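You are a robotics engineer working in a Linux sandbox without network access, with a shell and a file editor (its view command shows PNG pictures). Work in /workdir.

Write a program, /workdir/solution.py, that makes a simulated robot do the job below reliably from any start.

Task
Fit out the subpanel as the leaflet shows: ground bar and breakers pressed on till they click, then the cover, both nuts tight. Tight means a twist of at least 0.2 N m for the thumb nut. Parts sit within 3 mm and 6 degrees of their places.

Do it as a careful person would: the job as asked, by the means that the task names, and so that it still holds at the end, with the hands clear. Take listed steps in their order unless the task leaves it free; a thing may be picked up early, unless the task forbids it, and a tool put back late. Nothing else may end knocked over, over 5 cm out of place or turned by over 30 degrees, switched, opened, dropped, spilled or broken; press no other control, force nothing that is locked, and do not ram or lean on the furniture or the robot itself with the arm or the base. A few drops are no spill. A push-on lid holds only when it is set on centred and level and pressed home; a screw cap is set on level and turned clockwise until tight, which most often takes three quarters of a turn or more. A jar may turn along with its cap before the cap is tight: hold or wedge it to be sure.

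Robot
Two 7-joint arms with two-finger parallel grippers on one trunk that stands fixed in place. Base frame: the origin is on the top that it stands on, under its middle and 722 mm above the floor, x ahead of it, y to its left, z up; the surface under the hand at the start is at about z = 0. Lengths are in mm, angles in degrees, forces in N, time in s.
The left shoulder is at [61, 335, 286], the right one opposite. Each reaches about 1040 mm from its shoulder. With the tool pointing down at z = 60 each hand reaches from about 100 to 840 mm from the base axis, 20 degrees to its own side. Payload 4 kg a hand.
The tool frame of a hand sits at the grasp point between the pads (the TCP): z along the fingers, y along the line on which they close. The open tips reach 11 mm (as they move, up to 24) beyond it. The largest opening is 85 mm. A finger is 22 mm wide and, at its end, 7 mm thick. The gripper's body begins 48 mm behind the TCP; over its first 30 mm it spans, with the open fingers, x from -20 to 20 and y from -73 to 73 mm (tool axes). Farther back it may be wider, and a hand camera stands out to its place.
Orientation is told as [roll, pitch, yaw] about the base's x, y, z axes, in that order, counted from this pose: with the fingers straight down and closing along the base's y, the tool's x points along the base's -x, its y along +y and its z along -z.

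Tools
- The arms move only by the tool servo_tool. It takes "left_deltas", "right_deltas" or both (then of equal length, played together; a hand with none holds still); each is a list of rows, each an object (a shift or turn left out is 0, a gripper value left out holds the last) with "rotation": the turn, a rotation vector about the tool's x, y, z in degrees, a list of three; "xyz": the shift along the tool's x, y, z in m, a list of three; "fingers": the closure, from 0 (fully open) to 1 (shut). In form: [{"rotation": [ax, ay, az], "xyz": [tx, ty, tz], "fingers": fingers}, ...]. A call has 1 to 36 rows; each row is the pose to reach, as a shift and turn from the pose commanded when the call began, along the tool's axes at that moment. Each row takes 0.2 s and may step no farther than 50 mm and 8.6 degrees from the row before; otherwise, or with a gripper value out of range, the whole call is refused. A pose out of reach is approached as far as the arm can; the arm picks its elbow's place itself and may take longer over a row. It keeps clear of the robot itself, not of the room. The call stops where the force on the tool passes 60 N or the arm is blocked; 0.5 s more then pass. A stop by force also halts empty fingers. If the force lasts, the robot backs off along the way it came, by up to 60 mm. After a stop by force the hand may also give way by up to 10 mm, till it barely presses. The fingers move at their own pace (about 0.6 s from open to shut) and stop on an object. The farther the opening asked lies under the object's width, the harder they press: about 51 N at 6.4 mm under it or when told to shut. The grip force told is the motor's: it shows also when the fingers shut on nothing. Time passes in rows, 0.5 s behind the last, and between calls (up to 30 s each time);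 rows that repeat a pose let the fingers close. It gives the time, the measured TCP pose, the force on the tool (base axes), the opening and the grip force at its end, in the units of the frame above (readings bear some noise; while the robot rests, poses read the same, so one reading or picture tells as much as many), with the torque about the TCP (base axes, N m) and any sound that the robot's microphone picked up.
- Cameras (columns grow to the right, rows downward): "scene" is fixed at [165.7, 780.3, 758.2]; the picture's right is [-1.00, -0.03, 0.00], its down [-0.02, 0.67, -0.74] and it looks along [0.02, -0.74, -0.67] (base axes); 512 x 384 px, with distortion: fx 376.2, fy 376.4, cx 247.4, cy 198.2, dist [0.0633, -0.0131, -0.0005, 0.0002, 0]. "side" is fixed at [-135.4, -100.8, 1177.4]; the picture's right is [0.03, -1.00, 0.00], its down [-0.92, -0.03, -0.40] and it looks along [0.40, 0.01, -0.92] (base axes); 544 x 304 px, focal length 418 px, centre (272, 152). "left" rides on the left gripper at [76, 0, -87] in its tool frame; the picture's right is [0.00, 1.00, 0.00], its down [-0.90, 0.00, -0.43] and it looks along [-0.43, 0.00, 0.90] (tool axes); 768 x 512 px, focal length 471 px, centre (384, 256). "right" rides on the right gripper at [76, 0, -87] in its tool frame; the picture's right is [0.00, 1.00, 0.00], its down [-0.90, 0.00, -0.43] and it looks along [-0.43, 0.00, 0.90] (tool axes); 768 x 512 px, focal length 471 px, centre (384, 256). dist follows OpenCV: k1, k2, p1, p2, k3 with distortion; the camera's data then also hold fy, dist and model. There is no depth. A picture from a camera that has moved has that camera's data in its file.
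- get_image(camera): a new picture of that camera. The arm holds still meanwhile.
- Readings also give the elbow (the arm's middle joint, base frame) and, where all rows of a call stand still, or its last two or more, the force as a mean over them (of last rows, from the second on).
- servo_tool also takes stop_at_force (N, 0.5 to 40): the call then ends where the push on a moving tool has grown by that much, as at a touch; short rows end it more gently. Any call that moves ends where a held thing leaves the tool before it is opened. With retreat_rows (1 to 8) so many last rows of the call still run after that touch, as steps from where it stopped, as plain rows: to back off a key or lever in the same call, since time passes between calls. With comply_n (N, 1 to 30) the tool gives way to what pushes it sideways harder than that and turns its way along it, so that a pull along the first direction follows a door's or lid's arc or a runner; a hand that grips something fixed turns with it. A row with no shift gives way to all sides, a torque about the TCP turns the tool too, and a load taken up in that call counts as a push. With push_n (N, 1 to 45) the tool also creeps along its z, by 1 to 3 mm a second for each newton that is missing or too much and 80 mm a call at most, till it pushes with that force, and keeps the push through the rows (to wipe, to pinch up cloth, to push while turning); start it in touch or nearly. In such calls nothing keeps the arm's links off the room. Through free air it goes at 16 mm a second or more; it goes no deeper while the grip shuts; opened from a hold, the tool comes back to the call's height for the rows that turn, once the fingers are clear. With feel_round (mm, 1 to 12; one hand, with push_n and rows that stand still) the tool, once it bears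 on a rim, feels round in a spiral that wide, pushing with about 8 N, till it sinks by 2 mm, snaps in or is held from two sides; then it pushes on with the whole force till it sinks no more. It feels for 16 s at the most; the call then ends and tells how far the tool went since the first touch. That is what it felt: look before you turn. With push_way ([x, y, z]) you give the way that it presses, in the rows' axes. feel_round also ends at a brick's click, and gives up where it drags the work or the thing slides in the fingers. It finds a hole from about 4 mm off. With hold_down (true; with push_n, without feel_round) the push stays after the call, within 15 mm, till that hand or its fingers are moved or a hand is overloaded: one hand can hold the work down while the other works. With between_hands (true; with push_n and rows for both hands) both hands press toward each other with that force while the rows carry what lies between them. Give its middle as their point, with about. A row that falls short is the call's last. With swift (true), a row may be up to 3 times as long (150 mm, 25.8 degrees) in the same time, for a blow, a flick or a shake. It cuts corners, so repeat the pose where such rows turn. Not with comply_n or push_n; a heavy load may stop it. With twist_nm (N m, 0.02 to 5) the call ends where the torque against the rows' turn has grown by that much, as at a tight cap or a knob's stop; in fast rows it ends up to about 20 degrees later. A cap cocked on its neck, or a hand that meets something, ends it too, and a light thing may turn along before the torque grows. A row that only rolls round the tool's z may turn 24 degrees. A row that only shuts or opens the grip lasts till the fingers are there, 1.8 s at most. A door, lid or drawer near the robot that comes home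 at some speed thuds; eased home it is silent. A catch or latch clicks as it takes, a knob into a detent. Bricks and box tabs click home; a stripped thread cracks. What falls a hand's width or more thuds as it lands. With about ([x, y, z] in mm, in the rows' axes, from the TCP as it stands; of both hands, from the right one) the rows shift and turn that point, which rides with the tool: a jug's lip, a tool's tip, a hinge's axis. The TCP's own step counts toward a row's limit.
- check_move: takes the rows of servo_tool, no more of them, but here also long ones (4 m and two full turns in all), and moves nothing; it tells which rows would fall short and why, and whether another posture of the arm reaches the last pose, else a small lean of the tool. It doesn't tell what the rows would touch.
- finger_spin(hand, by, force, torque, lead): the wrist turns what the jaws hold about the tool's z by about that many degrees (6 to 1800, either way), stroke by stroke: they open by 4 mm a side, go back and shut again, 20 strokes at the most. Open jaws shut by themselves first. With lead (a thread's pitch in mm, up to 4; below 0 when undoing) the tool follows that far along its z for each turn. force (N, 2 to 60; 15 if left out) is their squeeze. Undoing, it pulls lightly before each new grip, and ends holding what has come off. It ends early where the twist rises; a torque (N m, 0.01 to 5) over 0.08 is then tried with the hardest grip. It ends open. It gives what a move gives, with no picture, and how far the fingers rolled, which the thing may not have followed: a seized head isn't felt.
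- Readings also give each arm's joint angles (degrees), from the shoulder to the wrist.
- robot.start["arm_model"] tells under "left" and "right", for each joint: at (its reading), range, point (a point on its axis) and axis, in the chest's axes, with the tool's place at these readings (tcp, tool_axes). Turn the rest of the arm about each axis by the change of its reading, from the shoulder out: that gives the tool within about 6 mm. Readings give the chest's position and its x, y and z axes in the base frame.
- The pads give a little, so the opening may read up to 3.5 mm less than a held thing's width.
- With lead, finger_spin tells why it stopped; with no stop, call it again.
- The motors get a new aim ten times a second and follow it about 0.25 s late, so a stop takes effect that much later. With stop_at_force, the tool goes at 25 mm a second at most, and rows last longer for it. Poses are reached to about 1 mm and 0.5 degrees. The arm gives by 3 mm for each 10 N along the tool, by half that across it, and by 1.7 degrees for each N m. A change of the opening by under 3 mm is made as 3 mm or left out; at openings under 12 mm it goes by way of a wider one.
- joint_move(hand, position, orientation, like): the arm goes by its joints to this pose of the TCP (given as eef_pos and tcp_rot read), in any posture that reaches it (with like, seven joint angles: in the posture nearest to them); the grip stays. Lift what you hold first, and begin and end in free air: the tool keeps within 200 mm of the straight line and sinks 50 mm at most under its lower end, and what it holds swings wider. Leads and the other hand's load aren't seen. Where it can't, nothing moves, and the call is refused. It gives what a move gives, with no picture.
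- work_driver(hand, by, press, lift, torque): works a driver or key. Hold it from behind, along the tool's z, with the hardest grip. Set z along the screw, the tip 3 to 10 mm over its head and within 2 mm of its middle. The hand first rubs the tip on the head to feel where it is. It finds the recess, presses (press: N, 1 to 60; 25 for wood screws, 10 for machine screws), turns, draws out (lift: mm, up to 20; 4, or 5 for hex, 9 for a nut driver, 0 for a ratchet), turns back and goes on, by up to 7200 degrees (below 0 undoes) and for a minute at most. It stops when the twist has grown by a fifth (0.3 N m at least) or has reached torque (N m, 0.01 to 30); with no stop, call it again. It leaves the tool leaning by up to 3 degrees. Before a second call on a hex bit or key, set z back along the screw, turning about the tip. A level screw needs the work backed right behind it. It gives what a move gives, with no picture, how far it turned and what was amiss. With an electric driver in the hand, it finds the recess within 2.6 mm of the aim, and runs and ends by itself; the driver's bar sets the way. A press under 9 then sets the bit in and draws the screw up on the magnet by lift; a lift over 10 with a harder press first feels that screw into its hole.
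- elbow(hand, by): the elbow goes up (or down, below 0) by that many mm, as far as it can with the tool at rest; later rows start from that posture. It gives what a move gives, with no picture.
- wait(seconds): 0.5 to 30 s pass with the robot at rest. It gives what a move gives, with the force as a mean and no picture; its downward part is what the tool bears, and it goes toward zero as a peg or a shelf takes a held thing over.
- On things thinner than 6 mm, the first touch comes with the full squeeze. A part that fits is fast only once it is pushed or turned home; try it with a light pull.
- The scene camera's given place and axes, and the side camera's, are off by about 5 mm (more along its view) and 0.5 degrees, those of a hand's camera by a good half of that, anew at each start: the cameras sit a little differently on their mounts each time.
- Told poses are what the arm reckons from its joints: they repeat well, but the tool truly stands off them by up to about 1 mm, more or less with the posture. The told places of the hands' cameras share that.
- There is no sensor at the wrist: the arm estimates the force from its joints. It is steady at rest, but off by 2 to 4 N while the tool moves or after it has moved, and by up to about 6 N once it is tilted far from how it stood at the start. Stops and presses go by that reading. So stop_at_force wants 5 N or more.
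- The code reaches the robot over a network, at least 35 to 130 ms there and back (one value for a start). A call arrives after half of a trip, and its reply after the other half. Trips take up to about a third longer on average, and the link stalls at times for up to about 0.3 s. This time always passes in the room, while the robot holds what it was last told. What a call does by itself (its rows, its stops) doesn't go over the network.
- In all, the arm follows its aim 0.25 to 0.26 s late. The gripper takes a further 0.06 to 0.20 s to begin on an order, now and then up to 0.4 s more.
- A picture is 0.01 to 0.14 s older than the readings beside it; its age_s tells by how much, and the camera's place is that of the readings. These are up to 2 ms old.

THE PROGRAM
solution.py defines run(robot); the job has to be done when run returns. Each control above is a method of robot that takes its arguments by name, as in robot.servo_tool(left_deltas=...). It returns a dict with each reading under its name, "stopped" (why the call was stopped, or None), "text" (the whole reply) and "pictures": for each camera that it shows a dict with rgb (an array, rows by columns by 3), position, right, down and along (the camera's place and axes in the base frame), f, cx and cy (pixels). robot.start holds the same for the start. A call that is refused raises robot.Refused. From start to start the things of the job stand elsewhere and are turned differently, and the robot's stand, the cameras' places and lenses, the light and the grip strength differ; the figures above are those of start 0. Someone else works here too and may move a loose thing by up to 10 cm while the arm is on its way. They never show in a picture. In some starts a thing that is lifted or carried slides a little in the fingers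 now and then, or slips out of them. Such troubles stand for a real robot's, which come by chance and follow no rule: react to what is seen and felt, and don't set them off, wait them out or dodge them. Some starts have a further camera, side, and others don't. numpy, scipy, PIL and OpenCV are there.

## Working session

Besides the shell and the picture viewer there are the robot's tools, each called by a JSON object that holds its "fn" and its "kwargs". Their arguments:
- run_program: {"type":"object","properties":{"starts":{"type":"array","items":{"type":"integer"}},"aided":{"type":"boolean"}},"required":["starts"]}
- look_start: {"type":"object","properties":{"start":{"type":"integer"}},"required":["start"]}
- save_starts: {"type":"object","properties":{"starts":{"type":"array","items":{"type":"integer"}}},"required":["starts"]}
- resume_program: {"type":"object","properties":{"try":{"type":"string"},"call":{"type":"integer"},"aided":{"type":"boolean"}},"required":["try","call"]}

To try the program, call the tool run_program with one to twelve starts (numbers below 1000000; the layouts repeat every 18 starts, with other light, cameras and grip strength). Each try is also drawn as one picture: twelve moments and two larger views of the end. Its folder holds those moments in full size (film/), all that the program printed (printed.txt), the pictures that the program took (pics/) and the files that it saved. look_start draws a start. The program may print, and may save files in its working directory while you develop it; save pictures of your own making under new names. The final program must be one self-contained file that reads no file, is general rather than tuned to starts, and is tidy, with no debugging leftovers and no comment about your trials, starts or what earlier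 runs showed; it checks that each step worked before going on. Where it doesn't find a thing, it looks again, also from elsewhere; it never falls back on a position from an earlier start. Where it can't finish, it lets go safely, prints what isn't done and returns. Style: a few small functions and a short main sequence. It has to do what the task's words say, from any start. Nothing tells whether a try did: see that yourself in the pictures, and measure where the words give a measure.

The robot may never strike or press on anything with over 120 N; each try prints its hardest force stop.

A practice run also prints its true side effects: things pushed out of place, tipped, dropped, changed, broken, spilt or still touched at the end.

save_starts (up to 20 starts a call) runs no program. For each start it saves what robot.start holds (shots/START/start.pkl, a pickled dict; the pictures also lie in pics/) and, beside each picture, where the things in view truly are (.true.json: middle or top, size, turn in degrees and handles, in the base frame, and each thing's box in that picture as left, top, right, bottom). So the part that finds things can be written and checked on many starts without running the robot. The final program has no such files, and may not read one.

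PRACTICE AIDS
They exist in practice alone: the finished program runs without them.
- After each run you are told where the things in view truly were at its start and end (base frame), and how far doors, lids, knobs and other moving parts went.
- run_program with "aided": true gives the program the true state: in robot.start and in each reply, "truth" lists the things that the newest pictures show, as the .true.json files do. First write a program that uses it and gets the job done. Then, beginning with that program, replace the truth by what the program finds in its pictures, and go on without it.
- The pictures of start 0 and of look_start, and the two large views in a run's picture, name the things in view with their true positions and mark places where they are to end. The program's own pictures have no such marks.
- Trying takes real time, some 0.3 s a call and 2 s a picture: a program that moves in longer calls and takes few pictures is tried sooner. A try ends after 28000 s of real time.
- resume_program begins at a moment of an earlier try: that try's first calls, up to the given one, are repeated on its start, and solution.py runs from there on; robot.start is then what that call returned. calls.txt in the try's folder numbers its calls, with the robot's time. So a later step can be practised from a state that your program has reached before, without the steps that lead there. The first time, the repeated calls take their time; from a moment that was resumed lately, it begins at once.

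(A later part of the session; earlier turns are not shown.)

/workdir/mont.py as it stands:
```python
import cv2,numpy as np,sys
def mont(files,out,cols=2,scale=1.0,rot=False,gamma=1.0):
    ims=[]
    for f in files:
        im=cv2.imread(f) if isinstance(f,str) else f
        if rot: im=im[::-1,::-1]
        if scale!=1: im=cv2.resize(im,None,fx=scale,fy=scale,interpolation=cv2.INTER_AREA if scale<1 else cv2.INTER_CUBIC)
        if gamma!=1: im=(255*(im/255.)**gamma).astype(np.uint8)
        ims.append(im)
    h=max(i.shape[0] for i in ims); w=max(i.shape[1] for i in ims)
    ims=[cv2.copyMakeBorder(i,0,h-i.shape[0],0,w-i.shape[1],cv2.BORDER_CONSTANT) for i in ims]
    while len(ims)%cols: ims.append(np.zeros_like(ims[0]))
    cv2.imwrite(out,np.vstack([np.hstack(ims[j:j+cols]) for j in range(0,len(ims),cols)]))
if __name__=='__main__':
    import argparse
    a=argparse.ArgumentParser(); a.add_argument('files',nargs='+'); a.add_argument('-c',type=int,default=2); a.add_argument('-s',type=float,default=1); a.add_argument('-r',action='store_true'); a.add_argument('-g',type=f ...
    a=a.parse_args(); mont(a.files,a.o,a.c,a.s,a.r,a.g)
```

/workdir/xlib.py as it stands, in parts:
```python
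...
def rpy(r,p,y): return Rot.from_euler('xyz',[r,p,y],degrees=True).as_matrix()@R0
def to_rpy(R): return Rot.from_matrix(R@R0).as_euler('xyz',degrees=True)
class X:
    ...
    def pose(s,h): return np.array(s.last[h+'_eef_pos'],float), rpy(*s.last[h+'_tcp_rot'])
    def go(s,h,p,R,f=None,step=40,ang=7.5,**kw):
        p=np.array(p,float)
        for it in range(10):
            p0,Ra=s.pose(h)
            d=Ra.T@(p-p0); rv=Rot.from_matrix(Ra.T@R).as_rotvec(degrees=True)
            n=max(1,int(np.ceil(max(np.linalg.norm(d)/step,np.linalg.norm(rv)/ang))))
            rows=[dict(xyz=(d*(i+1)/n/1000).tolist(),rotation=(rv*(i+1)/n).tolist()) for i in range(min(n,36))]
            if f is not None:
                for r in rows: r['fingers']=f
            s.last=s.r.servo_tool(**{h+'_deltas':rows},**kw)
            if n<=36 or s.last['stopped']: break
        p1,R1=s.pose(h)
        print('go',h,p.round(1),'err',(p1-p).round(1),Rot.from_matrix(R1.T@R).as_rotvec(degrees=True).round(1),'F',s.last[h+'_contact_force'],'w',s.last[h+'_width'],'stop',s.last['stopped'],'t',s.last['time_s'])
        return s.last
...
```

```bash
cd /workdir; cat > kin0.py <<'E'
import numpy as np
from scipy.spatial.transform import Rotation as Rot
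def turn(axis, deg):
    """Rotation matrices about a unit axis, for an array of angles in degrees."""
    a = np.radians(np.asarray(deg, float))[..., None, None]
    x, y, z = axis
    K = np.array([[0, -z, y], [z, 0, -x], [-y, x, 0]], float)
    return np.eye(3) + np.sin(a) * K + (1 - np.cos(a)) * (K @ K)
def unit(v): return v/np.linalg.norm(v,axis=-1,keepdims=True)
def zyz(R, flip):
    b = np.arctan2(np.hypot(R[..., 0, 2], R[..., 1, 2]), R[..., 2, 2]) * flip
    a = np.arctan2(R[..., 1, 2] * flip, R[..., 0, 2] * flip)
    c = np.arctan2(R[..., 2, 1] * flip, -R[..., 2, 0] * flip)
    return np.degrees(np.stack([a, b, c], -1))
class Arm:
    def __init__(s, model, chest):
        pts = np.array(model['point'] + [model['tcp']], float) + chest
        axes = unit(np.array(model['axis'], float))
        u, _, vt = np.linalg.svd(np.array(model['tool_axes'], float).T)
        tool = u @ vt
        for j, q in enumerate(model['at']):
            R = turn(axes[j], -q)
            pts[j + 1:] = (pts[j + 1:] - pts[j]) @ R.T + pts[j]
            axes[j + 1:] = axes[j + 1:] @ R.T
            tool = R @ tool
        s.pts, s.axes, s.tool = pts, axes, tool
        s.range = np.array(model['range'], float)
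        s.sign = np.sign(axes[:, 1] + axes[:, 2])
        s.shoulder = np.array([*pts[0, :2], pts[1, 2]])
        s.upper, s.fore, s.hand = np.diff(pts[[1, 3, 5, 7], 2])
    def fk(s, q):
        q = np.asarray(q, float)
        R = np.broadcast_to(np.eye(3), q.shape[:-1] + (3, 3))
        P, A = [np.broadcast_to(s.pts[0], q.shape[:-1] + (3,))], []
        for j in range(7):
            A.append(R @ s.axes[j])
            R = R @ turn(s.axes[j], q[..., j])
            P.append(P[-1] + R @ (s.pts[j + 1] - s.pts[j]))
        return np.stack(P, -2), R @ s.tool, np.stack(A, -2)
    def polish(s,q,p,R,n=4):
        for _ in range(n):
            P,Rq,A=s.fk(q)
            E=R@np.swapaxes(Rq,-1,-2)
            w=0.5*np.stack([E[...,2,1]-E[...,1,2],E[...,0,2]-E[...,2,0],E[...,1,0]-E[...,0,1]],-1)
            e=np.concatenate([p-P[...,7,:],300*w],-1)
            J=np.concatenate([np.cross(A,P[...,7:,:]-P[...,:7,:]),300*A],-1)
            q=q+np.degrees((J@np.linalg.solve(np.swapaxes(J,-1,-2)@J+100*np.eye(6),e[...,None]))[...,0])
        return q,np.linalg.norm(e,axis=-1)
    def postures(s,p,R,swivels=(0.01,20,-20,40,-40,60,-60),margin=5):
        d=p-s.hand*R[:,2]-s.shoulder; L=np.linalg.norm(d)
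        c=(L*L-s.upper**2-s.fore**2)/(2*s.upper*s.fore)
        if abs(c)>=1: return np.zeros((0,7)),np.zeros(0)
        q4=np.degrees(np.arccos(c)); n=d/L
        a=(L*L+s.upper**2-s.fore**2)/(2*L); h=np.sqrt(s.upper**2-a*a)
        sw=np.array(swivels,float)
        up=turn(n,sw)@unit(np.array([0,0,1.])-n*n[2])
        z=unit(a*n+h*up); y=unit(np.cross(up,n)); R3=np.stack([np.cross(y,z),y,z],-1)
        W=np.swapaxes(R3@turn([0,1,0],q4),1,2)@R@s.tool.T
        Q=np.concatenate([np.c_[zyz(R3,f),np.full(len(sw),q4),zyz(W,g)] for f in(1,-1) for g in (1,-1)])*s.sign
        sw=np.tile(sw,4)
        Q,e=s.polish(Q,p,R)
        ok=(e<2)&(Q>s.range[:,0]+margin).all(1)&(Q<s.range[:,1]-margin).all(1)
        return Q[ok],sw[ok]
if __name__=='__main__':
    import pickle
    np.set_printoptions(precision=3,suppress=True,linewidth=150)
    for st in (0,1,15):
      d=pickle.load(open(f'shots/{st}/start.pkl','rb'))
      for h in('left','right'):
        A=Arm(d['arm_model'][h],np.array(d['chest position']))
        if st==0: print(A.pts.round(1).tolist(),A.axes.round(3).tolist(),A.tool.round(3).tolist())
        print(A.sign,A.upper,A.fore,A.hand,A.shoulder)
    d=pickle.load(open(f'shots/0/start.pkl','rb'));A=Arm(d['arm_model']['right'],np.array(d['chest position']))
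    import glob
    from xlib import rpy
    for f in sorted(glob.glob('runs/002_start0/leaf*.pkl'))+['runs/002_start0/cover0.pkl']:
        r=pickle.load(open(f,'rb'))['reply']
        if 'right_joint angles' not in r: print(r.keys()); break
        P,R,_=A.fk(r['right_joint angles']); print(f,r['right_joint angles'],P[7]-r['right_eef_pos'])
    Q,sw=A.postures(np.array([320,-480,230.]),rpy(0,25,0)); print(np.c_[Q,sw].round(0))
    Q,sw=A.postures(np.array([470,-272,347.]),rpy(0,0,0)); print(np.c_[Q,sw].round(0))
E
python3 kin0.py
```

```text
[[60.2, 330.0, 157.5], [60.2, 335.4, 285.8], [60.2, 341.8, 496.2], [60.2, 335.4, 706.6], [60.2, 329.0, 915.0], [60.2, 328.9, 1020.9], [60.2, 328.6, 1188.3], [60.2, 328.5, 1330.4]] [[0.0, 0.0, -1.0], [-0.0, 1.0, 0.0], [-0.0, -0.0, 1.0], [-0.0, 1.0, 0.0], [-0.0, -0.0, 1.0], [-0.0, 1.0, 0.0], [-0.0, -0.0, 1.0]] [[-1.0, 0.0, -0.0], [-0.0, -1.0, -0.0], [-0.0, -0.0, 1.0]]
[-1.  1.  1.  1.  1.  1.  1.] 420.8012084484291 314.3183644627351 309.50008641879197 [ 60.2 330.  285.8]
[[60.2, -330.0, 157.5], [60.2, -335.3, 285.8], [60.1, -341.8, 496.3], [60.2, -335.5, 706.6], [60.1, -329.1, 915.0], [60.1, -328.9, 1020.9], [60.1, -328.8, 1188.4], [60.1, -328.8, 1330.4]] [[0.0, 0.0, 1.0], [-0.0, 1.0, 0.0], [0.0, 0.0, -1.0], [-0.0, 1.0, 0.0], [-0.0, 0.0, -1.0], [0.0, 1.0, 0.0], [-0.0, 0.0, -1.0]] [[-1.0, -0.0, 0.0], [0.0, -1.0, -0.0], [0.0, -0.0, 1.0]]
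[ 1.  1. -1.  1. -1.  1. -1.] 420.76326973284466 314.32866537969016 309.50047618519716 [  60.2 -330.   285.8]
[-1.  1.  1.  1.  1.  1.  1.] 420.8139241287892 314.3860127479188 309.50018110374117 [ 60.  330.  285.8]
[ 1.  1. -1.  1. -1.  1. -1.] 420.8047646082402 314.36506255616325 309.4999968106903 [  60.  -330.   285.8]
[-1.  1.  1.  1.  1.  1.  1.] 420.8286936296744 314.30126061019666 309.49999818690276 [ 60.  329.9 286. ]
[ 1.  1. -1.  1. -1.  1. -1.] 420.7747513720258 314.45399425327366 309.50035427318073 [  60.  -330.1  286. ]
dict_keys(['stopped', 'text', 'taken', 'truth'])
[[ -21.   21.    0.  101.    9.   81. -162.    0.]
 [  10.   25.   43.  102.   -3.   81. -145.  -20.]
 [ -63.   39.  -69.   99.   32.   93.  165.   40.]
 [  24.   35.   71.  103.  -15.   84. -128.  -40.]
 [ -67.   51.  -86.   99.   40.  103.  151.   60.]
 [  29.   48.   90.  103.  -25.   90. -111.  -60.]
 [ -51.   27.  -43.  100. -159.  -86.    1.   20.]
 [ -63.   39.  -69.  100. -148.  -93.  -15.   40.]
 [  25.   35.   71.  103.  165.  -84.   52.  -40.]
 [ -67.   51.  -86.   99. -140. -103.  -29.   60.]
 [  29.   48.   90.  103.  155.  -90.   69.  -60.]
 [ 112.  -37.  110.  103.   32.   92.  167.   40.]
 [-160.  -37. -110.  100.  -15.   84. -125.  -40.]
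 [ 109.  -51.   92.  103.   40.  103.  152.   60.]
 [-156.  -49.  -92.   99.  -26.   91. -110.  -60.]
 [ 126.  -26.  137.  102. -158.  -85.    4.   20.]
 [ 112.  -37.  110.  103. -148.  -92.  -13.   40.]
 [-160.  -37. -110.  100.  165.  -84.   55.  -40.]
 [ 109.  -51.   92.  103. -140. -103.  -28.   60.]
 [-156.  -49.  -92.   99.  154.  -91.   70.  -60.]]
[[ -27.   21.  -51.   82.   16.   85.  157.   20.]
 [ -37.   31.  -77.   81.   30.   91.  143.   40.]
 [  58.   27.   80.   85.  -27.   90. -159.  -40.]
 [ -38.   42.  -94.   81.   42.   99.  131.   60.]
 [  59.   39.   98.   85.  -39.   99. -146.  -60.]
 [ -27.   21.  -51.   82. -164.  -85.  -23.   20.]
 [  45.   17.   52.   84.  166.  -85.    6.  -20.]
 [ -37.   31.  -77.   81. -150.  -91.  -37.   40.]
 [  58.   27.   80.   84.  153.  -90.   20.  -40.]
 [ -38.   42.  -94.   81. -138.  -99.  -49.   60.]
 [  59.   39.   98.   85.  141.  -99.   33.  -60.]
 [ 149.  -18.  129.   84.   14.   84.  160.   20.]
 [-139.  -20. -129.   82.  -15.   86. -170.  -20.]
 [ 137.  -29.  101.   85.   29.   90.  145.   40.]
 [-128.  -29. -102.   81.  -28.   92. -157.  -40.]
 [ 137.  -41.   84.   85.   41.   98.  132.   60.]
 [-126.  -40.  -85.   81.  -40.  100. -146.  -60.]
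 [ 149.  -18.  129.   84. -166.  -84.  -20.   20.]
 [-139.  -20. -129.   82.  165.  -86.   10.  -20.]
 [ 137.  -29.  101.   85. -151.  -90.  -35.   40.]
 [-128.  -29. -102.   81.  152.  -92.   23.  -40.]
 [ 137.  -41.   83.   85. -139.  -98.  -48.   60.]
 [-126.  -40.  -85.   81.  140. -100.   34.  -60.]]
```

```bash
cd /workdir; cat > xlib2.py <<'E'
CAMP=np.array([76.,0,-87]); CAMR=np.array([[0,1,0],[-.9027,0,-.4303],[-.4303,0,.9027]]).T
def campose(target,az,el,dist,roll=0):
    a,e=np.radians([az,el]); back=np.array([np.cos(e)*np.cos(a),np.cos(e)*np.sin(a),np.sin(e)])
    z=-back; x=np.array([np.sin(a),-np.cos(a),0]); y=np.cross(z,x)
    Rc=np.c_[x,y,z]@turn([0,0,1],roll)
    R=Rc@CAMR.T; u,_,vt=np.linalg.svd(R); R=u@vt
    return np.array(target)+dist*back-R@CAMP,R
class Y(X):
    def __init__(s,robot):
        super().__init__(robot)
        s.A={h:Arm(robot.start['arm_model'][h],np.array(robot.start['chest position'])) for h in('left','right')}
    def jm(s,h,p,R,maxsw=61):
        q0=np.array(s.last[h+'_joint angles'])
        Q,sw=s.A[h].postures(np.array(p,float),R)
        if not len(Q): print('no posture',h,np.round(p)); return False
        c=np.abs(Q-q0).max(1)+np.abs(Q-q0).sum(1)*.3+np.abs(sw)
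        for i in np.argsort(c)[:3]:
            t0=s.last['time_s']
            try: s.last=s.r.joint_move(hand=h,position=[float(v) for v in p],orientation=to_rpy(R).tolist(),like=Q[i].tolist())
            except s.r.Refused as e:
                print('refused',h,np.round(p),Q[i].round(),str(e)[:300]); continue
            p1,R1=s.pose(h); q=np.array(s.last[h+'_joint angles'])
            print('jm',h,np.round(p),'dq',np.abs(Q[i]-q0).max().round(),'dt',round(s.last['time_s']-t0,1),'err',(p1-p).round(1),'qerr',np.abs(q-Q[i]).max().round(1),'fk',(s.A[h].fk(q)[0][7]-p1).round(1),s.last['stopped'] or '')
            return True
        return False
    def view(s,h,name,target,az,el,dist,roll=0):
        p,R=campose(target,az,el,dist,roll)
        if s.jm(h,p+[0,0,max(0,230-p[2])],R):
            s.go(h,p,R); s.snap(h,name); s.go(h,p+[0,0,max(0,230-p[2])],R)
    def snap(s,cam,name):
        pic=s.r.get_image(camera=cam)['pictures'][cam]
        pickle.dump(dict(pic=pic,hand=cam,reply={k:v for k,v in s.last.items() if k!='pictures'}),open(name+'.pkl','wb'))
        cv2.imwrite(name+'.png',pic['rgb'][...,::-1])
E
sed '/^if __name__/,$d' kin0.py > k0.tmp; cat xlib.py k0.tmp xlib2.py > xall.py; sed -i "s/^        print('go',/        if s.last['stopped'] or np.abs(p1-p).max()>2 or getattr(s,'v',0): print('go',/" xall.py; cp xall.py solution.py; cat >> solution.py <<'E'
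def run(robot):
    x=Y(robot)
    x.jm('left',[400,400,300],rpy(0,0,20))
    B=[282,-185,30]
    for i,(az,el,d) in enumerate([(0,89,330),(90,89,300),(-90,89,300),(-90,60,300),(0,60,280),(45,60,280),(90,60,300),(135,60,300),(180,65,280)]):
        x.view('right',f'rbox{i}',B,az,el,d)
    print(x.last['text'][-400:])
    for i,(t,az,el,d) in enumerate([([282,-90,30],45,65,220),([282,-280,30],0,60,220),([300,-185,30],0,60,200)]):
        x.view('right',f'rboxn{i}',t,az,el,d)
    C=[303,-480,20]
    for i,(az,el,d) in enumerate([(0,89,330),(-60,60,260),(20,55,260),(110,60,260),(-60,45,190)]):
        x.view('right',f'rcov{i}',C,az,el,d)
    x.jm('right',[400,-450,300],rpy(0,0,-90))
    for i,(az,el,d) in enumerate([(0,89,330),(90,60,300),(30,60,280)]):
        x.view('left',f'lbox{i}',B,az,el,d)
    for nm,t,azs in [('up',[270,-8,45],(70,-20,160)),('b15',[333,146,12],(45,135,-45,-100)),('b40',[394,351,25],(72,-18,-108,30)),('bar',[516,103,8],(26,116,206,-64)),('nut',[397,245,8],(0,100))]:
        for i,az in enumerate(azs):
            x.view('left',f'l{nm}{i}',t,az,50,190)
        x.view('left',f'l{nm}top',t,azs[0],89,190)
    # the right hand, seen by the left
    x.jm('left',[400,300,350],rpy(0,0,90))
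    x.jm('right',[400,-150,250],rpy(0,0,90))
    p,R=campose([400,-150,350],90,10,350); x.jm('left',p,R); x.snap('left','hand0')
    x.jm('right',[400,-150,250],rpy(0,0,180)); x.snap('left','hand1')
    x.go('right',[400,-150,250],rpy(0,0,180),f=1); x.snap('right','fing_shut')
    x.jm('right',[400,-150,250],rpy(0,0,90));x.snap('left','hand2')
    x.jm('right',[400,-150,250],rpy(0,0,-90));x.snap('left','hand3')
    r=robot.check_move(right_deltas=[dict(xyz=[0,0,-.1]),dict(xyz=[0,-.9,0])]); print(r)
E
```

```text
(no output)
```

{"fn": "run_program", "kwargs": {"starts": [0], "aided": true}}

```text
start 0: the program ran to its end; ended at 383 s after 185 calls; force stops 0; side effects: none; picture: runs/004_start0/film.png
truly, at the start (base frame, mm): panel cover middle [303.0, -480.0, 24.0], turned 26.0 degrees; forty amp breaker middle [394.0, 351.0, 25.0], turned 162.0 degrees; twenty amp breaker middle [270.0, -8.0, 37.0], turned 68.0 degrees; twenty amp breaker middle [134.0, 32.0, 12.0], turned 96.0 degrees; fifteen amp breaker middle [453.0, -34.0, 12.0], turned -130.0 degrees; twenty amp breaker middle [288.0, 377.0, 12.0], turned -79.0 degrees; fifteen amp breaker middle [134.0, 181.0, 12.0], turned 170.0 degrees; fifteen amp breaker middle [333.0, 146.0, 12.0], turned -135.0 degrees; ground bar middle [516.0, 103.0, 8.0], turned 116.0 degrees; thumb nut middle [531.0, 210.0, 9.0], turned -15.0 degrees; thumb nut middle [397.0, 245.0, 9.0], turned -66.0 degrees; subpanel leaflet middle [670.0, -195.0, 133.0], turned -94.0 degrees; batten rest middle [364.0, -507.0, 6.0], turned -63.0 degrees
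truly, at the end (base frame, mm): panel cover middle [303.0, -480.0, 24.0], turned 26.0 degrees; forty amp breaker middle [394.0, 351.0, 25.0], turned 162.0 degrees; twenty amp breaker middle [270.0, -8.0, 37.0], turned 68.0 degrees; twenty amp breaker middle [134.0, 32.0, 12.0], turned 96.0 degrees; fifteen amp breaker middle [453.0, -34.0, 12.0], turned -130.0 degrees; twenty amp breaker middle [288.0, 377.0, 12.0], turned -79.0 degrees; fifteen amp breaker middle [134.0, 181.0, 12.0], turned 170.0 degrees; fifteen amp breaker middle [333.0, 146.0, 12.0], turned -135.0 degrees; ground bar middle [516.0, 103.0, 8.0], turned 116.0 degrees; thumb nut middle [531.0, 210.0, 9.0], turned -15.0 degrees; thumb nut middle [397.0, 245.0, 9.0], turned -66.0 degrees; subpanel leaflet middle [670.0, -195.0, 133.0], turned -94.0 degrees; batten rest middle [364.0, -507.0, 6.0], turned -63.0 degrees
 left [400 300 350] dq 58.0 dt 3.7 err [-0.1  0.4  0.2] qerr 2.0 fk [ 0.3 -0.2  0.2] 
jm right [ 400 -150  250] dq 227.0 dt 12.1 err [-0.3 -0.1  0.4] qerr 3.0 fk [ 0.6 -0.4  0.1] 
jm left [400.  80. 422.] dq 170.0 dt 9.3 err [ 0.4  0.2 -0.5] qerr 3.7 fk [-0.  -0.5 -0.2] 
jm right [ 400 -150  250] dq 89.0 dt 5.3 err [ 0.3 -0.1 -0.3] qerr 1.6 fk [ 0.3 -0.4  0.2] 
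jm right [ 400 -150  250] dq 90.0 dt 5.4 err [-0.1 -0.2 -0.5] qerr 2.5 fk [-0.5  0.3  0.1] 
jm right [ 400 -150  250] dq 179.0 dt 9.8 err [ 0.1  0.1 -0.5] qerr 3.2 fk [0.1 0.4 0.1] 
{'stopped': None, 'text': 'every row is in reach', 'every row is in reach': '', 'truth': [{'name': 'panel cover', 'centre': [303.0, -480.0, 24.0], 'size': [290.0, 170.0, 24.0], 'yaw': 26.0, 'tilt': 0, 'foot_top_z': [12.0, 36.0]}, {'name': 'forty amp breaker', 'centre': [394.0, 351.0, 25.0], 'size': [50.0, 72.0, 74.0], 'yaw': 162.0, 'tilt': 90, 'foot_top_z': [0.0, 50.0]}, {'name': 'twenty amp breaker', 'centre': [270.0, -8.0, 37.0], 'size': [24.0, 72.0, 74.0], 'yaw': 68.0, 'tilt': 0, 'foot_top_z': [0.0, 74.0]}, {'name': 'twenty amp breaker', 'centre': [134.0, 32.0, 12.0], 'size': [24.0, 72.0, 74.0], 'yaw': 96.0, 'tilt': 90, 'foot_top_z': [0.0, 24.0]}, {'name': 'fifteen amp breaker', 'centre': [453.0, -34.0, 12.0], 'size': [24.0, 72.0, 74.0], 'yaw': -130.0, 'tilt': 90, 'foot_top_z': [0.0, 24.0]}, {'name': 'twenty amp breaker', 'centre': [288.0, 377.0, 12.0], 'size': [24.0, 72.0, 74.0], 'yaw': -79.0, 'tilt': 90, 'foot_top_z': [0.0, 24.0]}, {'name': 'fifteen amp breaker', 'centre': [134.0, 181.0, 12.0], 'size': [24.0, 72.0, 74.0], 'yaw': 170.0, 'tilt': 90, 'foot_top_z': [0.0, 24.0]}, {'name': 'fifteen amp breaker', 'centre': [333.0, 146.0, 12.0], 'size': [24.0, 72.0, 74.0], 'yaw': -135.0, 'tilt': 90, 'foot_top_z': [0.0, 24.0]}, {'name': 'ground bar', 'centre': [516.0, 103.0, 8.0], 'size': [120.0, 16.0, 32.0], 'yaw': 116.0, 'tilt': 96, 'foot_top_z': [-2.0, 17.0]}, {'name': 'thumb nut', 'centre': [531.0, 210.0, 9.0], 'size': [27.0, 27.0, 17.0], 'yaw': -15.0, 'tilt': 0, 'foot_top_z': [0.0, 17.0]}, {'name': 'thumb nut', 'centre': [397.0, 245.0, 9.0], 'size': [27.0, 27.0, 17.0], 'yaw': -66.0, 'tilt':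 0, 'foot_top_z': [0.0, 17.0]}, {'name': 'subpanel leaflet', 'centre': [670.0, -195.0, 133.0], 'size': [420.0, 193.0, 265.0], 'yaw': -94.0, 'tilt': 0, 'foot_top_z': [0.0, 265.0]}, {'name': 'batten rest', 'centre': [364.0, -507.0, 6.0], 'size': [150.0, 234.0, 12.0], 'yaw': -63.0, 'tilt': 0, 'foot_top_z': [0.0, 12.0]}], 'pictures': {}}
```

```bash
cd /workdir; d=$(ls -d runs/*|tail -1); cut -c1-330 $d/printed.txt
```

```text
jm left [400 400 300] dq 75.0 dt 4.1 err [ 0.5  0.  -0.1] qerr 1.0 fk [-0.2  0.2  0. ] 
jm right [ 255. -185.  249.] dq 142.0 dt 7.9 err [ 0.1 -0.2  0.3] qerr 1.2 fk [ 0.2 -0.3  0. ] 
jm right [ 282. -213.  230.] dq 115.0 dt 6.5 err [0.2 0.1 0. ] qerr 5.0 fk [-0.3 -0.2 -0.1] 
jm right [ 282. -157.  230.] dq 86.0 dt 4.8 err [-0.1 -0.2  0.5] qerr 0.2 fk [0.  0.5 0.2] 
jm right [ 282. -252.  230.] dq 164.0 dt 8.9 err [-0.5 -0.4 -0.6] qerr 3.9 fk [-0.1 -0.1 -0.1] 
jm right [ 339. -185.  230.] dq 147.0 dt 8.5 err [-0.1  0.3  0. ] qerr 2.9 fk [ 0.4  0.1 -0.2] 
jm right [ 323. -144.  230.] dq 32.0 dt 2.4 err [-0.3  0.1  0. ] qerr 2.1 fk [ 0.4 -0.   0.1] 
jm right [ 282. -118.  230.] dq 30.0 dt 2.3 err [ 0.  -0.1 -0.3] qerr 1.7 fk [ 0.2 -0.3 -0.2] 
jm right [ 234. -137.  230.] dq 38.0 dt 2.7 err [ 0.3  0.  -0.2] qerr 0.3 fk [-0.   0.1  0.1] 
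jm right [ 239. -185.  230.] dq 41.0 dt 2.7 err [-0.1 -0.5  0.1] qerr 1.8 fk [0.2 0.4 0.1] 
ot: [0.5, 0.5, 0.3]
right_contact_force: [-1.3, 1.0, -2.8]
right_torque: [-0.04, -0.33, 0.03]
right_width: 85.3
right_grip_force: 0.1
right_joint angles: [-42.0, 30.2, -108.4, 125.3, 30.3, 67.9, 99.0]
right_elbow: [204.0, -478.0, 653.0]
right joints allow a turn about the tool's z of: [320.0, -140.0]
chest position: [0.2, -0.0, 285.8]
chest axes: [[1.0, 0.0, 0.0], [0.0, 1.0, 0.0], [0.0, 0.0, 1.0]]
jm right [295. -77. 230.] dq 77.0 dt 4.5 err [-0.2 -0.1 -0.4] qerr 1.3 fk [ 0.6 -0.4  0.1] 
jm right [ 309. -280.  230.] dq 23.0 dt 1.8 err [ 0.  -0.9  0.1] qerr 1.3 fk [0.4 0.2 0.3] 
jm right [ 317. -185.  230.] dq 17.0 dt 1.4 err [-0.6  0.6 -0.4] qerr 3.4 fk [ 0.5 -0.4  0.1] 
jm right [ 276. -480.  239.] dq 58.0 dt 3.3 err [-0.1 -0.2 -0.1] qerr 3.0 fk [ 0.4 -0.3  0.4] 
jm right [ 327. -521.  230.] dq 61.0 dt 3.5 err [0.2 0.3 0. ] qerr 0.7 fk [ 0.2 -0.4  0.2] 
jm right [ 359. -460.  230.] dq 40.0 dt 2.9 err [-0.1  0.1  0.1] qerr 5.4 fk [ 0.8 -0.5  0.4] 
jm right [ 287. -435.  230.] dq 50.0 dt 3.1 err [-0.5  0.1  0.2] qerr 2.4 fk [ 0.5 -0.7  0.3] 
jm right [ 320. -509.  230.] dq 122.0 dt 6.8 err [-0.2 -0.2 -0.4] qerr 1.2 fk [ 0.3 -0.   0.5] 
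jm right [ 400 -450  300] dq 126.0 dt 7.0 err [ 0.1  0.7 -0.3] qerr 1.2 fk [ 0.2 -0.2  0. ] 
refused left [ 255. -185.  249.] [ -70.  -43. -122.   77.  165.  -66.  120.] it found no way there; nothing moved
refused left [ 255. -185.  249.] [ -64.  -52. -101.   77.  147.  -72.  134.] it found no way there; nothing moved
jm left [ 255. -185.  249.] dq 152.0 dt 8.8 err [-0.2  0.3 -0.1] qerr 2.2 fk [-0.2 -0.5  0.3] 
jm left [ 282. -118.  230.] dq 64.0 dt 4.0 err [-0.1  0.3  0.2] qerr 1.2 fk [0.5 0.7 0.1] 
jm left [ 332. -156.  230.] dq 69.0 dt 4.2 err [0.2 0.1 0.1] qerr 2.1 fk [ 0.1 -0.5  0.2] 
jm left [279.  17. 230.] dq 50.0 dt 3.1 err [0.1 0.5 0.1] qerr 0.8 fk [-0.1  0.3 -0.1] 
jm left [295. -17. 230.] dq 93.0 dt 5.3 err [ 0.1 -0.2  0. ] qerr 2.3 fk [ 0.3  0.5 -0.1] 
jm left [245.   1. 230.] dq 179.0 dt 9.7 err [ 0.1 -0.1 -0.4] qerr 3.5 fk [ 0.9 -0.2  0.4] 
jm left [260. -36. 230.] dq 93.0 dt 5.3 err [ 0.1  0.7 -0.6] qerr 4.2 fk [ 0.5 -0.2  0.3] 
jm left [352. 165. 230.] dq 104.0 dt 5.3 err [-0.   0.4 -0.5] qerr 0.9 fk [-0.  -0.3  0.3] 
jm left [314. 165. 230.] dq 87.0 dt 5.3 err [-0.4 -0.6 -0.2] qerr 4.3 fk [ 0.3  0.9 -0.1] 
jm left [352. 127. 230.] dq 141.0 dt 8.8 err [ 0.3  0.3 -0.2] qerr 6.3 fk [0.4 0.1 0.4] 
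jm left [328. 120. 230.] dq 37.0 dt 2.8 err [-0.5  0.3  0.2] qerr 4.1 fk [ 0.2 -0.3 -0.1] 
jm left [312. 125. 230.] dq 168.0 dt 9.1 err [ 0.1 -0.3  0. ] qerr 0.5 fk [0.5 0.  0.3] 
jm left [402. 376. 230.] dq 55.0 dt 3.0 err [-0.2  0.2 -0.2] qerr 3.5 fk [ 0.5 -0.2  0.2] 
jm left [419. 343. 230.] dq 65.0 dt 4.1 err [ 0.2  0.5 -0.2] qerr 3.3 fk [ 0.3 -0.1 -0.2] 
jm left [386. 326. 230.] dq 78.0 dt 4.7 err [ 0.2 -0.2  0.4] qerr 0.5 fk [0.2 0.2 0. ] 
jm left [417. 364. 230.] dq 83.0 dt 4.8 err [0.3 0.2 0.1] qerr 0.2 fk [-0.2 -0.6  0.1] 
jm left [385. 323. 230.] dq 95.0 dt 5.4 err [-0.2  0.1 -0.3] qerr 1.8 fk [ 0.2 -0.1 -0.2] 
jm left [540. 115. 230.] dq 70.0 dt 4.3 err [ 0.4 -0.  -0.5] qerr 0.5 fk [ 0.3  0.4 -0.5] 
jm left [504. 127. 230.] dq 84.0 dt 4.9 err [ 0.3 -0.2  0. ] qerr 1.6 fk [ 0.  -0.4 -0.4] 
jm left [492.  91. 230.] dq 151.0 dt 8.6 err [-0.1  0.   0.1] qerr 2.6 fk [0.4 0.2 0.2] 
jm left [528.  79. 230.] dq 86.0 dt 5.1 err [-0.  -0.1 -0.1] qerr 1.2 fk [ 0.  -0.4 -0.4] 
jm left [489.  90. 230.] dq 186.0 dt 16.7 err [-0.   0.3  0.4] qerr 0.9 fk [ 0.   0.4 -0.1] 
jm left [424. 245. 230.] dq 75.0 dt 4.5 err [-0.3  0.1 -0.2] qerr 0.5 fk [ 0.5 -0.6  0. ] 
jm left [392. 271. 230.] dq 77.0 dt 4.6 err [ 0.2 -0.3  0.4] qerr 3.9 fk [0.6 0.3 0.3] 
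jm left [367. 245. 230.] dq 46.0 dt 3.1 err [-0.  -0.1 -0.1] qerr 2.7 fk [-0.1  0.  -0.1] 
go left [367.2 245.   87.3] err [ 1.3  0.  36.7] [-0.4  0.6  0.2] F [1.6, 0.8, -1.1] w 85.3 stop None t 334.9
jm left [400 300 350] dq 58.0 dt 3.7 err [-0.1  0.4  0.2] qerr 2.0 fk [ 0.3 -0.2  0.2] 
jm right [ 400 -150  250] dq 227.0 dt 12.1 err [-0.3 -0.1  0.4] qerr 3.0 fk [ 0.6 -0.4  0.1] 
jm left [400.  80. 422.] dq 170.0 dt 9.3 err [ 0.4  0.2 -0.5] qerr 3.7 fk [-0.  -0.5 -0.2] 
jm right [ 400 -150  250] dq 89.0 dt 5.3 err [ 0.3 -0.1 -0.3] qerr 1.6 fk [ 0.3 -0.4  0.2] 
jm right [ 400 -150  250] dq 90.0 dt 5.4 err [-0.1 -0.2 -0.5] qerr 2.5 fk [-0.5  0.3  0.1] 
jm right [ 400 -150  250] dq 179.0 dt 9.8 err [ 0.1  0.1 -0.5] qerr 3.2 fk [0.1 0.4 0.1] 
{'stopped': None, 'text': 'every row is in reach', 'every row is in reach': '', 'truth': [{'name': 'panel cover', 'centre': [303.0, -480.0, 24.0], 'size': [290.0, 170.0, 24.0], 'yaw': 26.0, 'tilt': 0, 'foot_top_z': [12.0, 36.0]}, {'name': 'forty amp breaker', 'centre': [394.0, 351.0, 25.0], 'size': [50.0, 72.0, 74.0], 'yaw': 162
```

```bash
cd /workdir/runs/004_start0; python3 - <<'E'
import cv2,sys
sys.path.insert(0,'/workdir')
from mont import mont
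def crop(n,w=200,h=150,s=2): return cv2.resize(cv2.imread(n+'.png')[256-h:256+h,384-w:384+w][::-1,::-1],None,fx=1,fy=1)
mont([crop(n) for n in 'lup0 lup1 lup2 luptop lb150 lb151 lb152 lb15top lb400 lb401 lb402 lb40top lbar0 lbar1 lbar2 lbartop'.split()],'/workdir/v/m.png',4,gamma=.6)
mont([cv2.imread(n+'.png') for n in 'hand0 hand1 hand2 hand3'.split()],'/workdir/v/m2.png',2,rot=True,gamma=.7)
E
```

```text
(no output)
```

View /workdir/v/m.png

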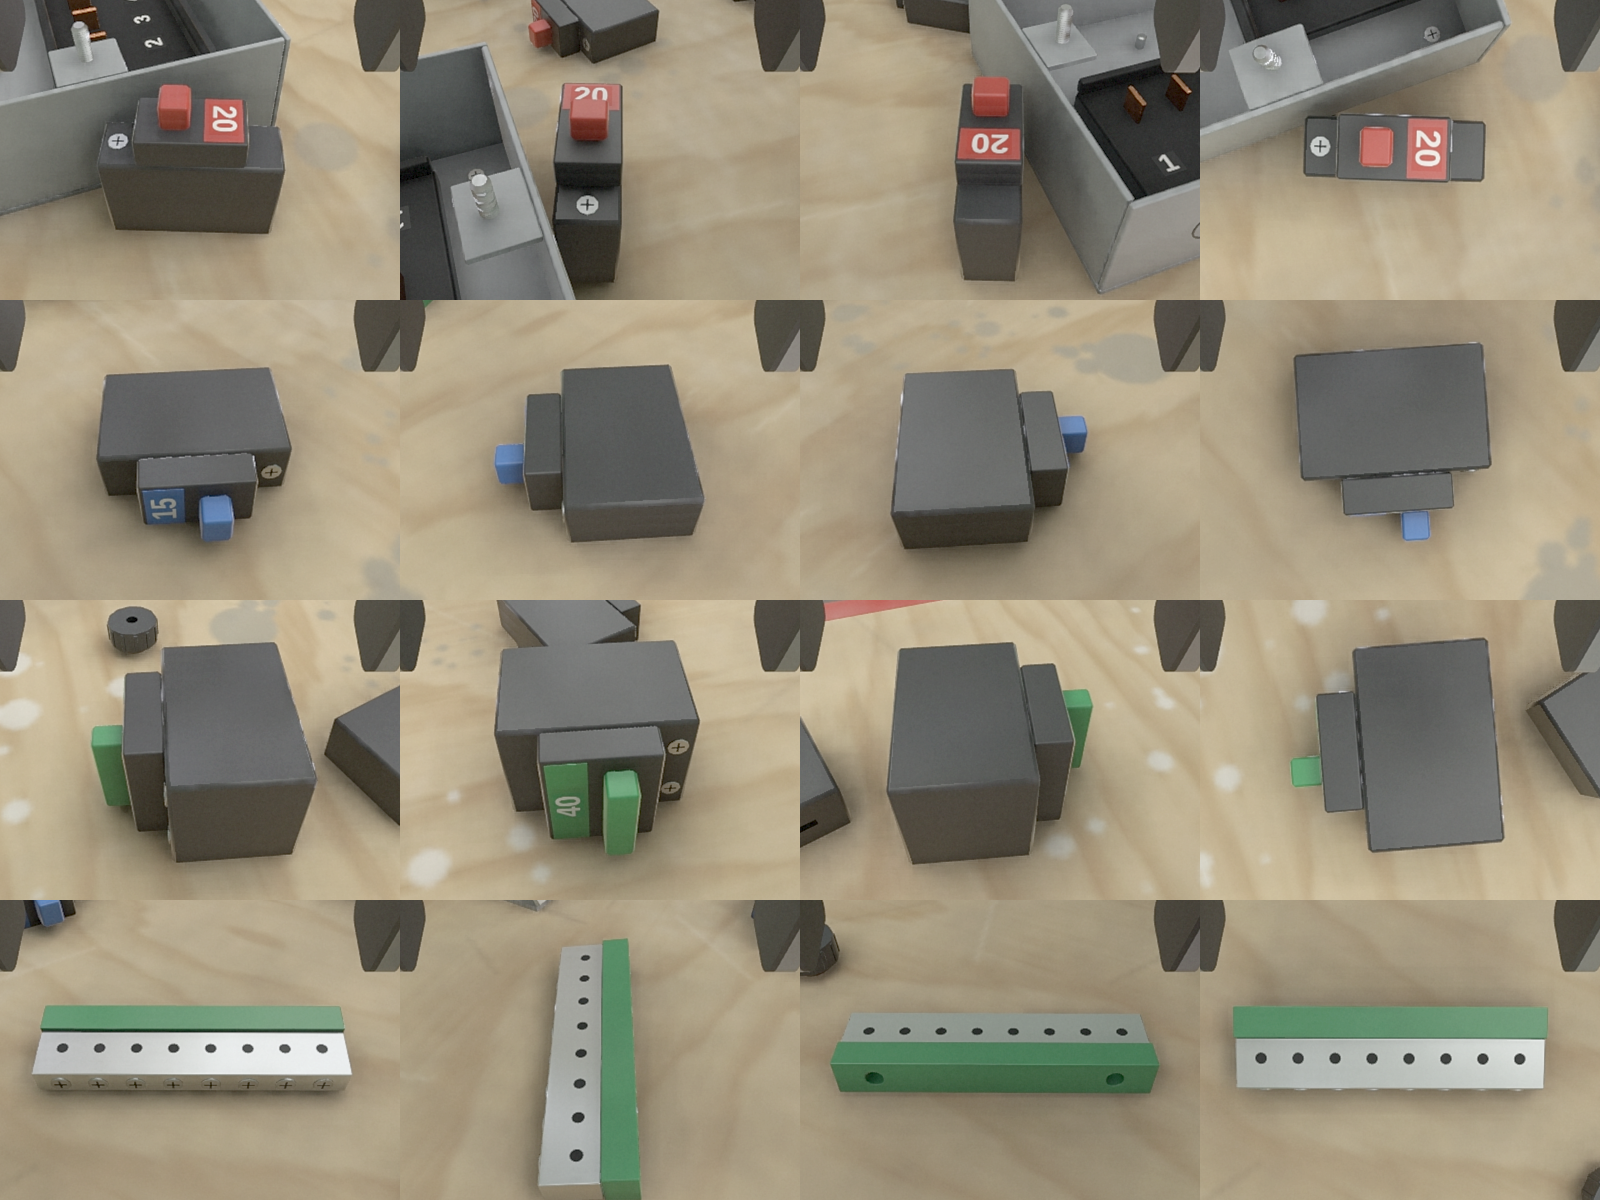

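View /workdir/v/m2.png

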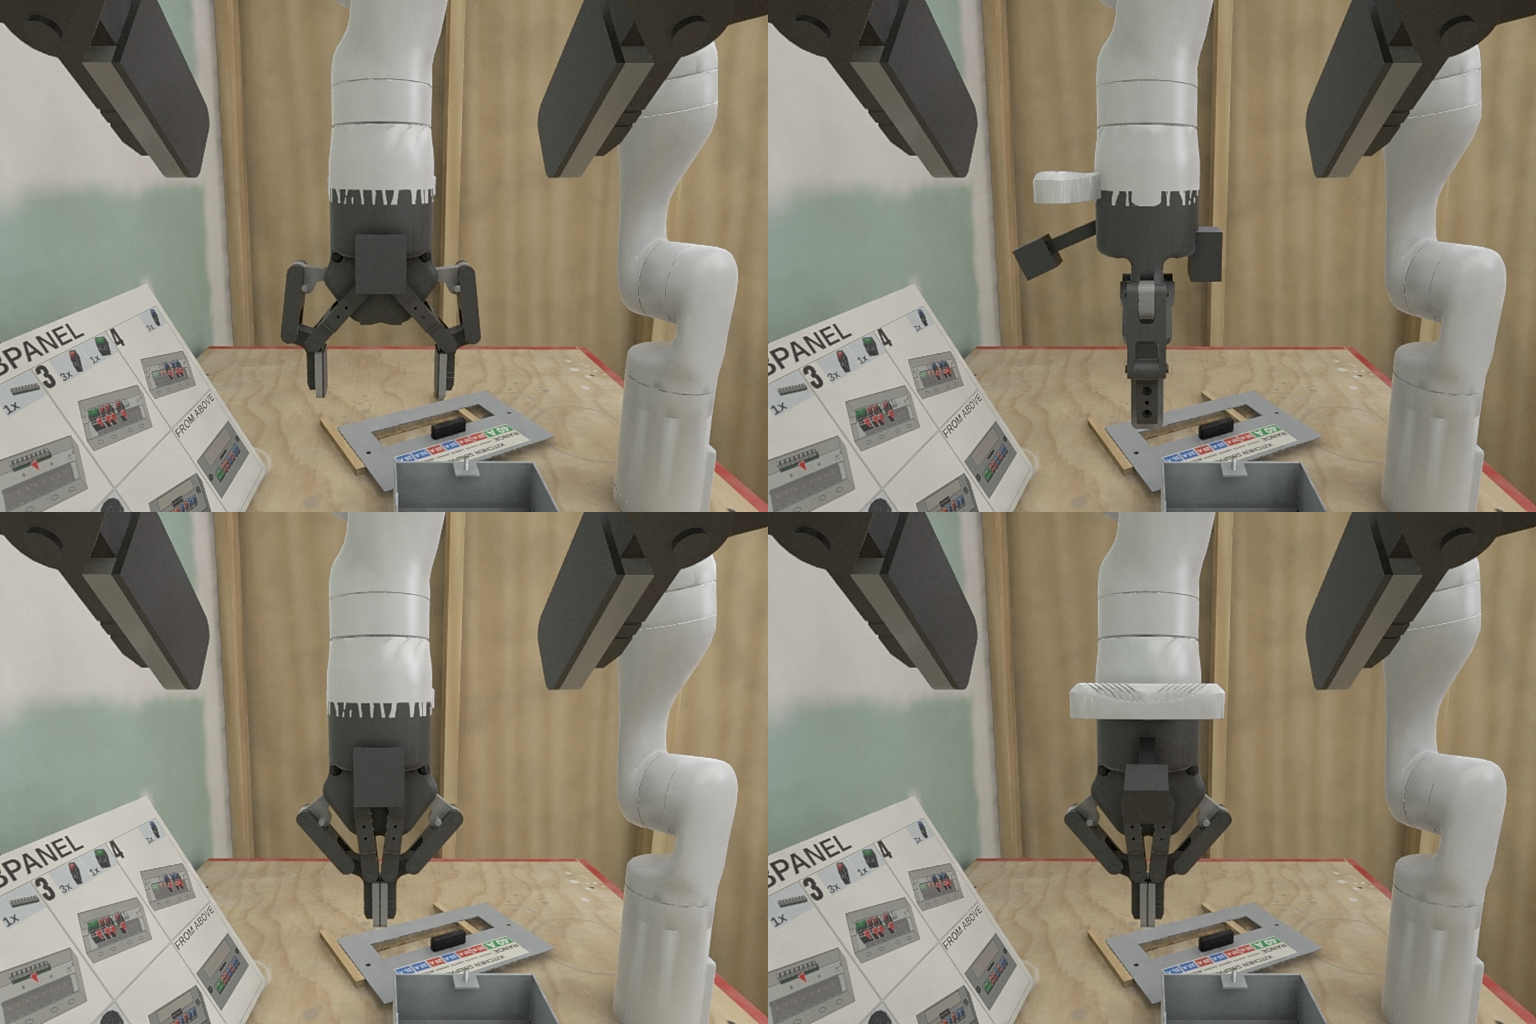

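```bash
cd /workdir; cat > meas.py <<'E'
import pickle,numpy as np
from xlib import rpy
np.set_printoptions(precision=1,suppress=True,linewidth=150)
def load(n,run='004_start0'): return pickle.load(open(f'/workdir/runs/{run}/{n}.pkl','rb'))
def ray(pic,u,v):
    d=pic['along']+pic['right']*(u-pic['cx'])/pic['f']+pic['down']*(v-pic['cy'])/pic['f']
    return np.array(pic['position']),d
if __name__=='__main__':
  def f(n,pts,ax,val=0):
    d=load(n); r=d['reply']; p=np.array(r['right_eef_pos']); R=rpy(*r['right_tcp_rot'])
    for nm,X,Y,*vv in pts:
        o,dd=ray(d['pic'],768-X%768,512-Y%512); o=R.T@(o-p); dd=R.T@dd
        t=((vv[0] if vv else val)-o[ax])/dd[ax]; print(n,nm,o+t*dd)
  f('hand1',[('cam a',1013,253),('cam b',1028,279),('cam c',1061,263),('cam d',1047,235),('vis a',1033,174),('vis b',1035,202),('box a',1222,228),('box b',1221,281),('box c',1190,280),('body l',1096,250),('body r',1195,200),('wrist',1098,125),('wrist',1199,125)],1)
  f('hand0',[('tipin',326,397),('tipout',317,397),('f1',307,388),('f2',306,352),('knuck',283,340),('knuck2',288,263),('palm',380,324),('b',329,255)],0)
  f('hand2',[('tip',372,926),('f1',365,917),('f2',363,885),('knuck',335,869),('k2',297,818),('k3',320,797)],0)
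  f('hand3',[('visl',1070,700),('visr',1225,700)],0,60);f('hand3',[('caml',1121,796),('camr',1175,796)],0,90)
  f('hand2',[('boxl',354,780),('boxr',404,780)],0,-55)
  for n in ('hand0','fing_shut'):
    d=load(n); h=d['hand']; r=d['reply']; p=np.array(r[h+'_eef_pos']); R=rpy(*r[h+'_tcp_rot']); pic=d['pic']
    np.set_printoptions(precision=4); print(R.T@(pic['position']-p),R.T@pic['right'],R.T@pic['down'],R.T@pic['along'])
E
python3 meas.py; cd runs/004_start0;  python3 ../../mont.py rbox0.png rboxn0.png rcov0.png rcov4.png lnut0.png rboxn2.png -r -g .7
```

```text
hand1 cam a [ 101.7    0.  -101.9]
hand1 cam b [ 91.6   0.  -82.2]
hand1 cam c [ 66.4   0.  -94.3]
hand1 cam d [  76.     0.  -115.4]
hand1 vis a [  84.3    0.  -159.6]
hand1 vis b [  83.7    0.  -139.5]
hand1 box a [ -52.7    0.  -120.4]
hand1 box b [-53.    0.  -80.4]
hand1 box c [-29.7   0.  -81.2]
hand1 body l [  40.2    0.  -104.1]
hand1 body r [ -32.5    0.  -140.9]
hand1 wrist [  36.8    0.  -193.6]
hand1 wrist [ -34.5    0.  -193.6]
hand0 tipin [  0.  -45.2  13.9]
hand0 tipout [  0.  -52.3  14. ]
hand0 f1 [  0.  -59.9   6.4]
hand0 f2 [  0.  -60.  -23.3]
hand0 knuck [  0.  -77.4 -32.9]
hand0 knuck2 [  0.  -71.7 -93.1]
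hand0 palm [  0.  -3. -46.]
hand0 b [  0.  -41.1 -99.3]
hand2 tip [ 0.  -8.8 27.2]
hand2 f1 [  0.  -14.3  19.6]
hand2 f2 [  0.  -15.6  -7.2]
hand2 knuck [  0.  -37.2 -20.4]
hand2 k2 [  0.  -65.2 -61.2]
hand2 k3 [  0.  -47.4 -77.5]
hand3 visl [  60.    48.5 -151.9]
hand3 visr [  60.   -44.  -152.2]
hand3 caml [  90.    16.6 -100.5]
hand3 camr [  90.   -13.3 -100.6]
hand2 boxl [ -55.   -18.2 -101.7]
hand2 boxr [ -55.    13.2 -101.6]
[ 75.6571  -0.1515 -87.1229] [-0.0008  1.      0.0018] [-0.9025  0.     -0.4306] [-0.4306 -0.0018  0.9025]
[ 76.2481  -0.1722 -86.7341] [-0.0011  1.     -0.0001] [-0.9024 -0.0012 -0.4309] [-0.431  -0.0004  0.9024]
```

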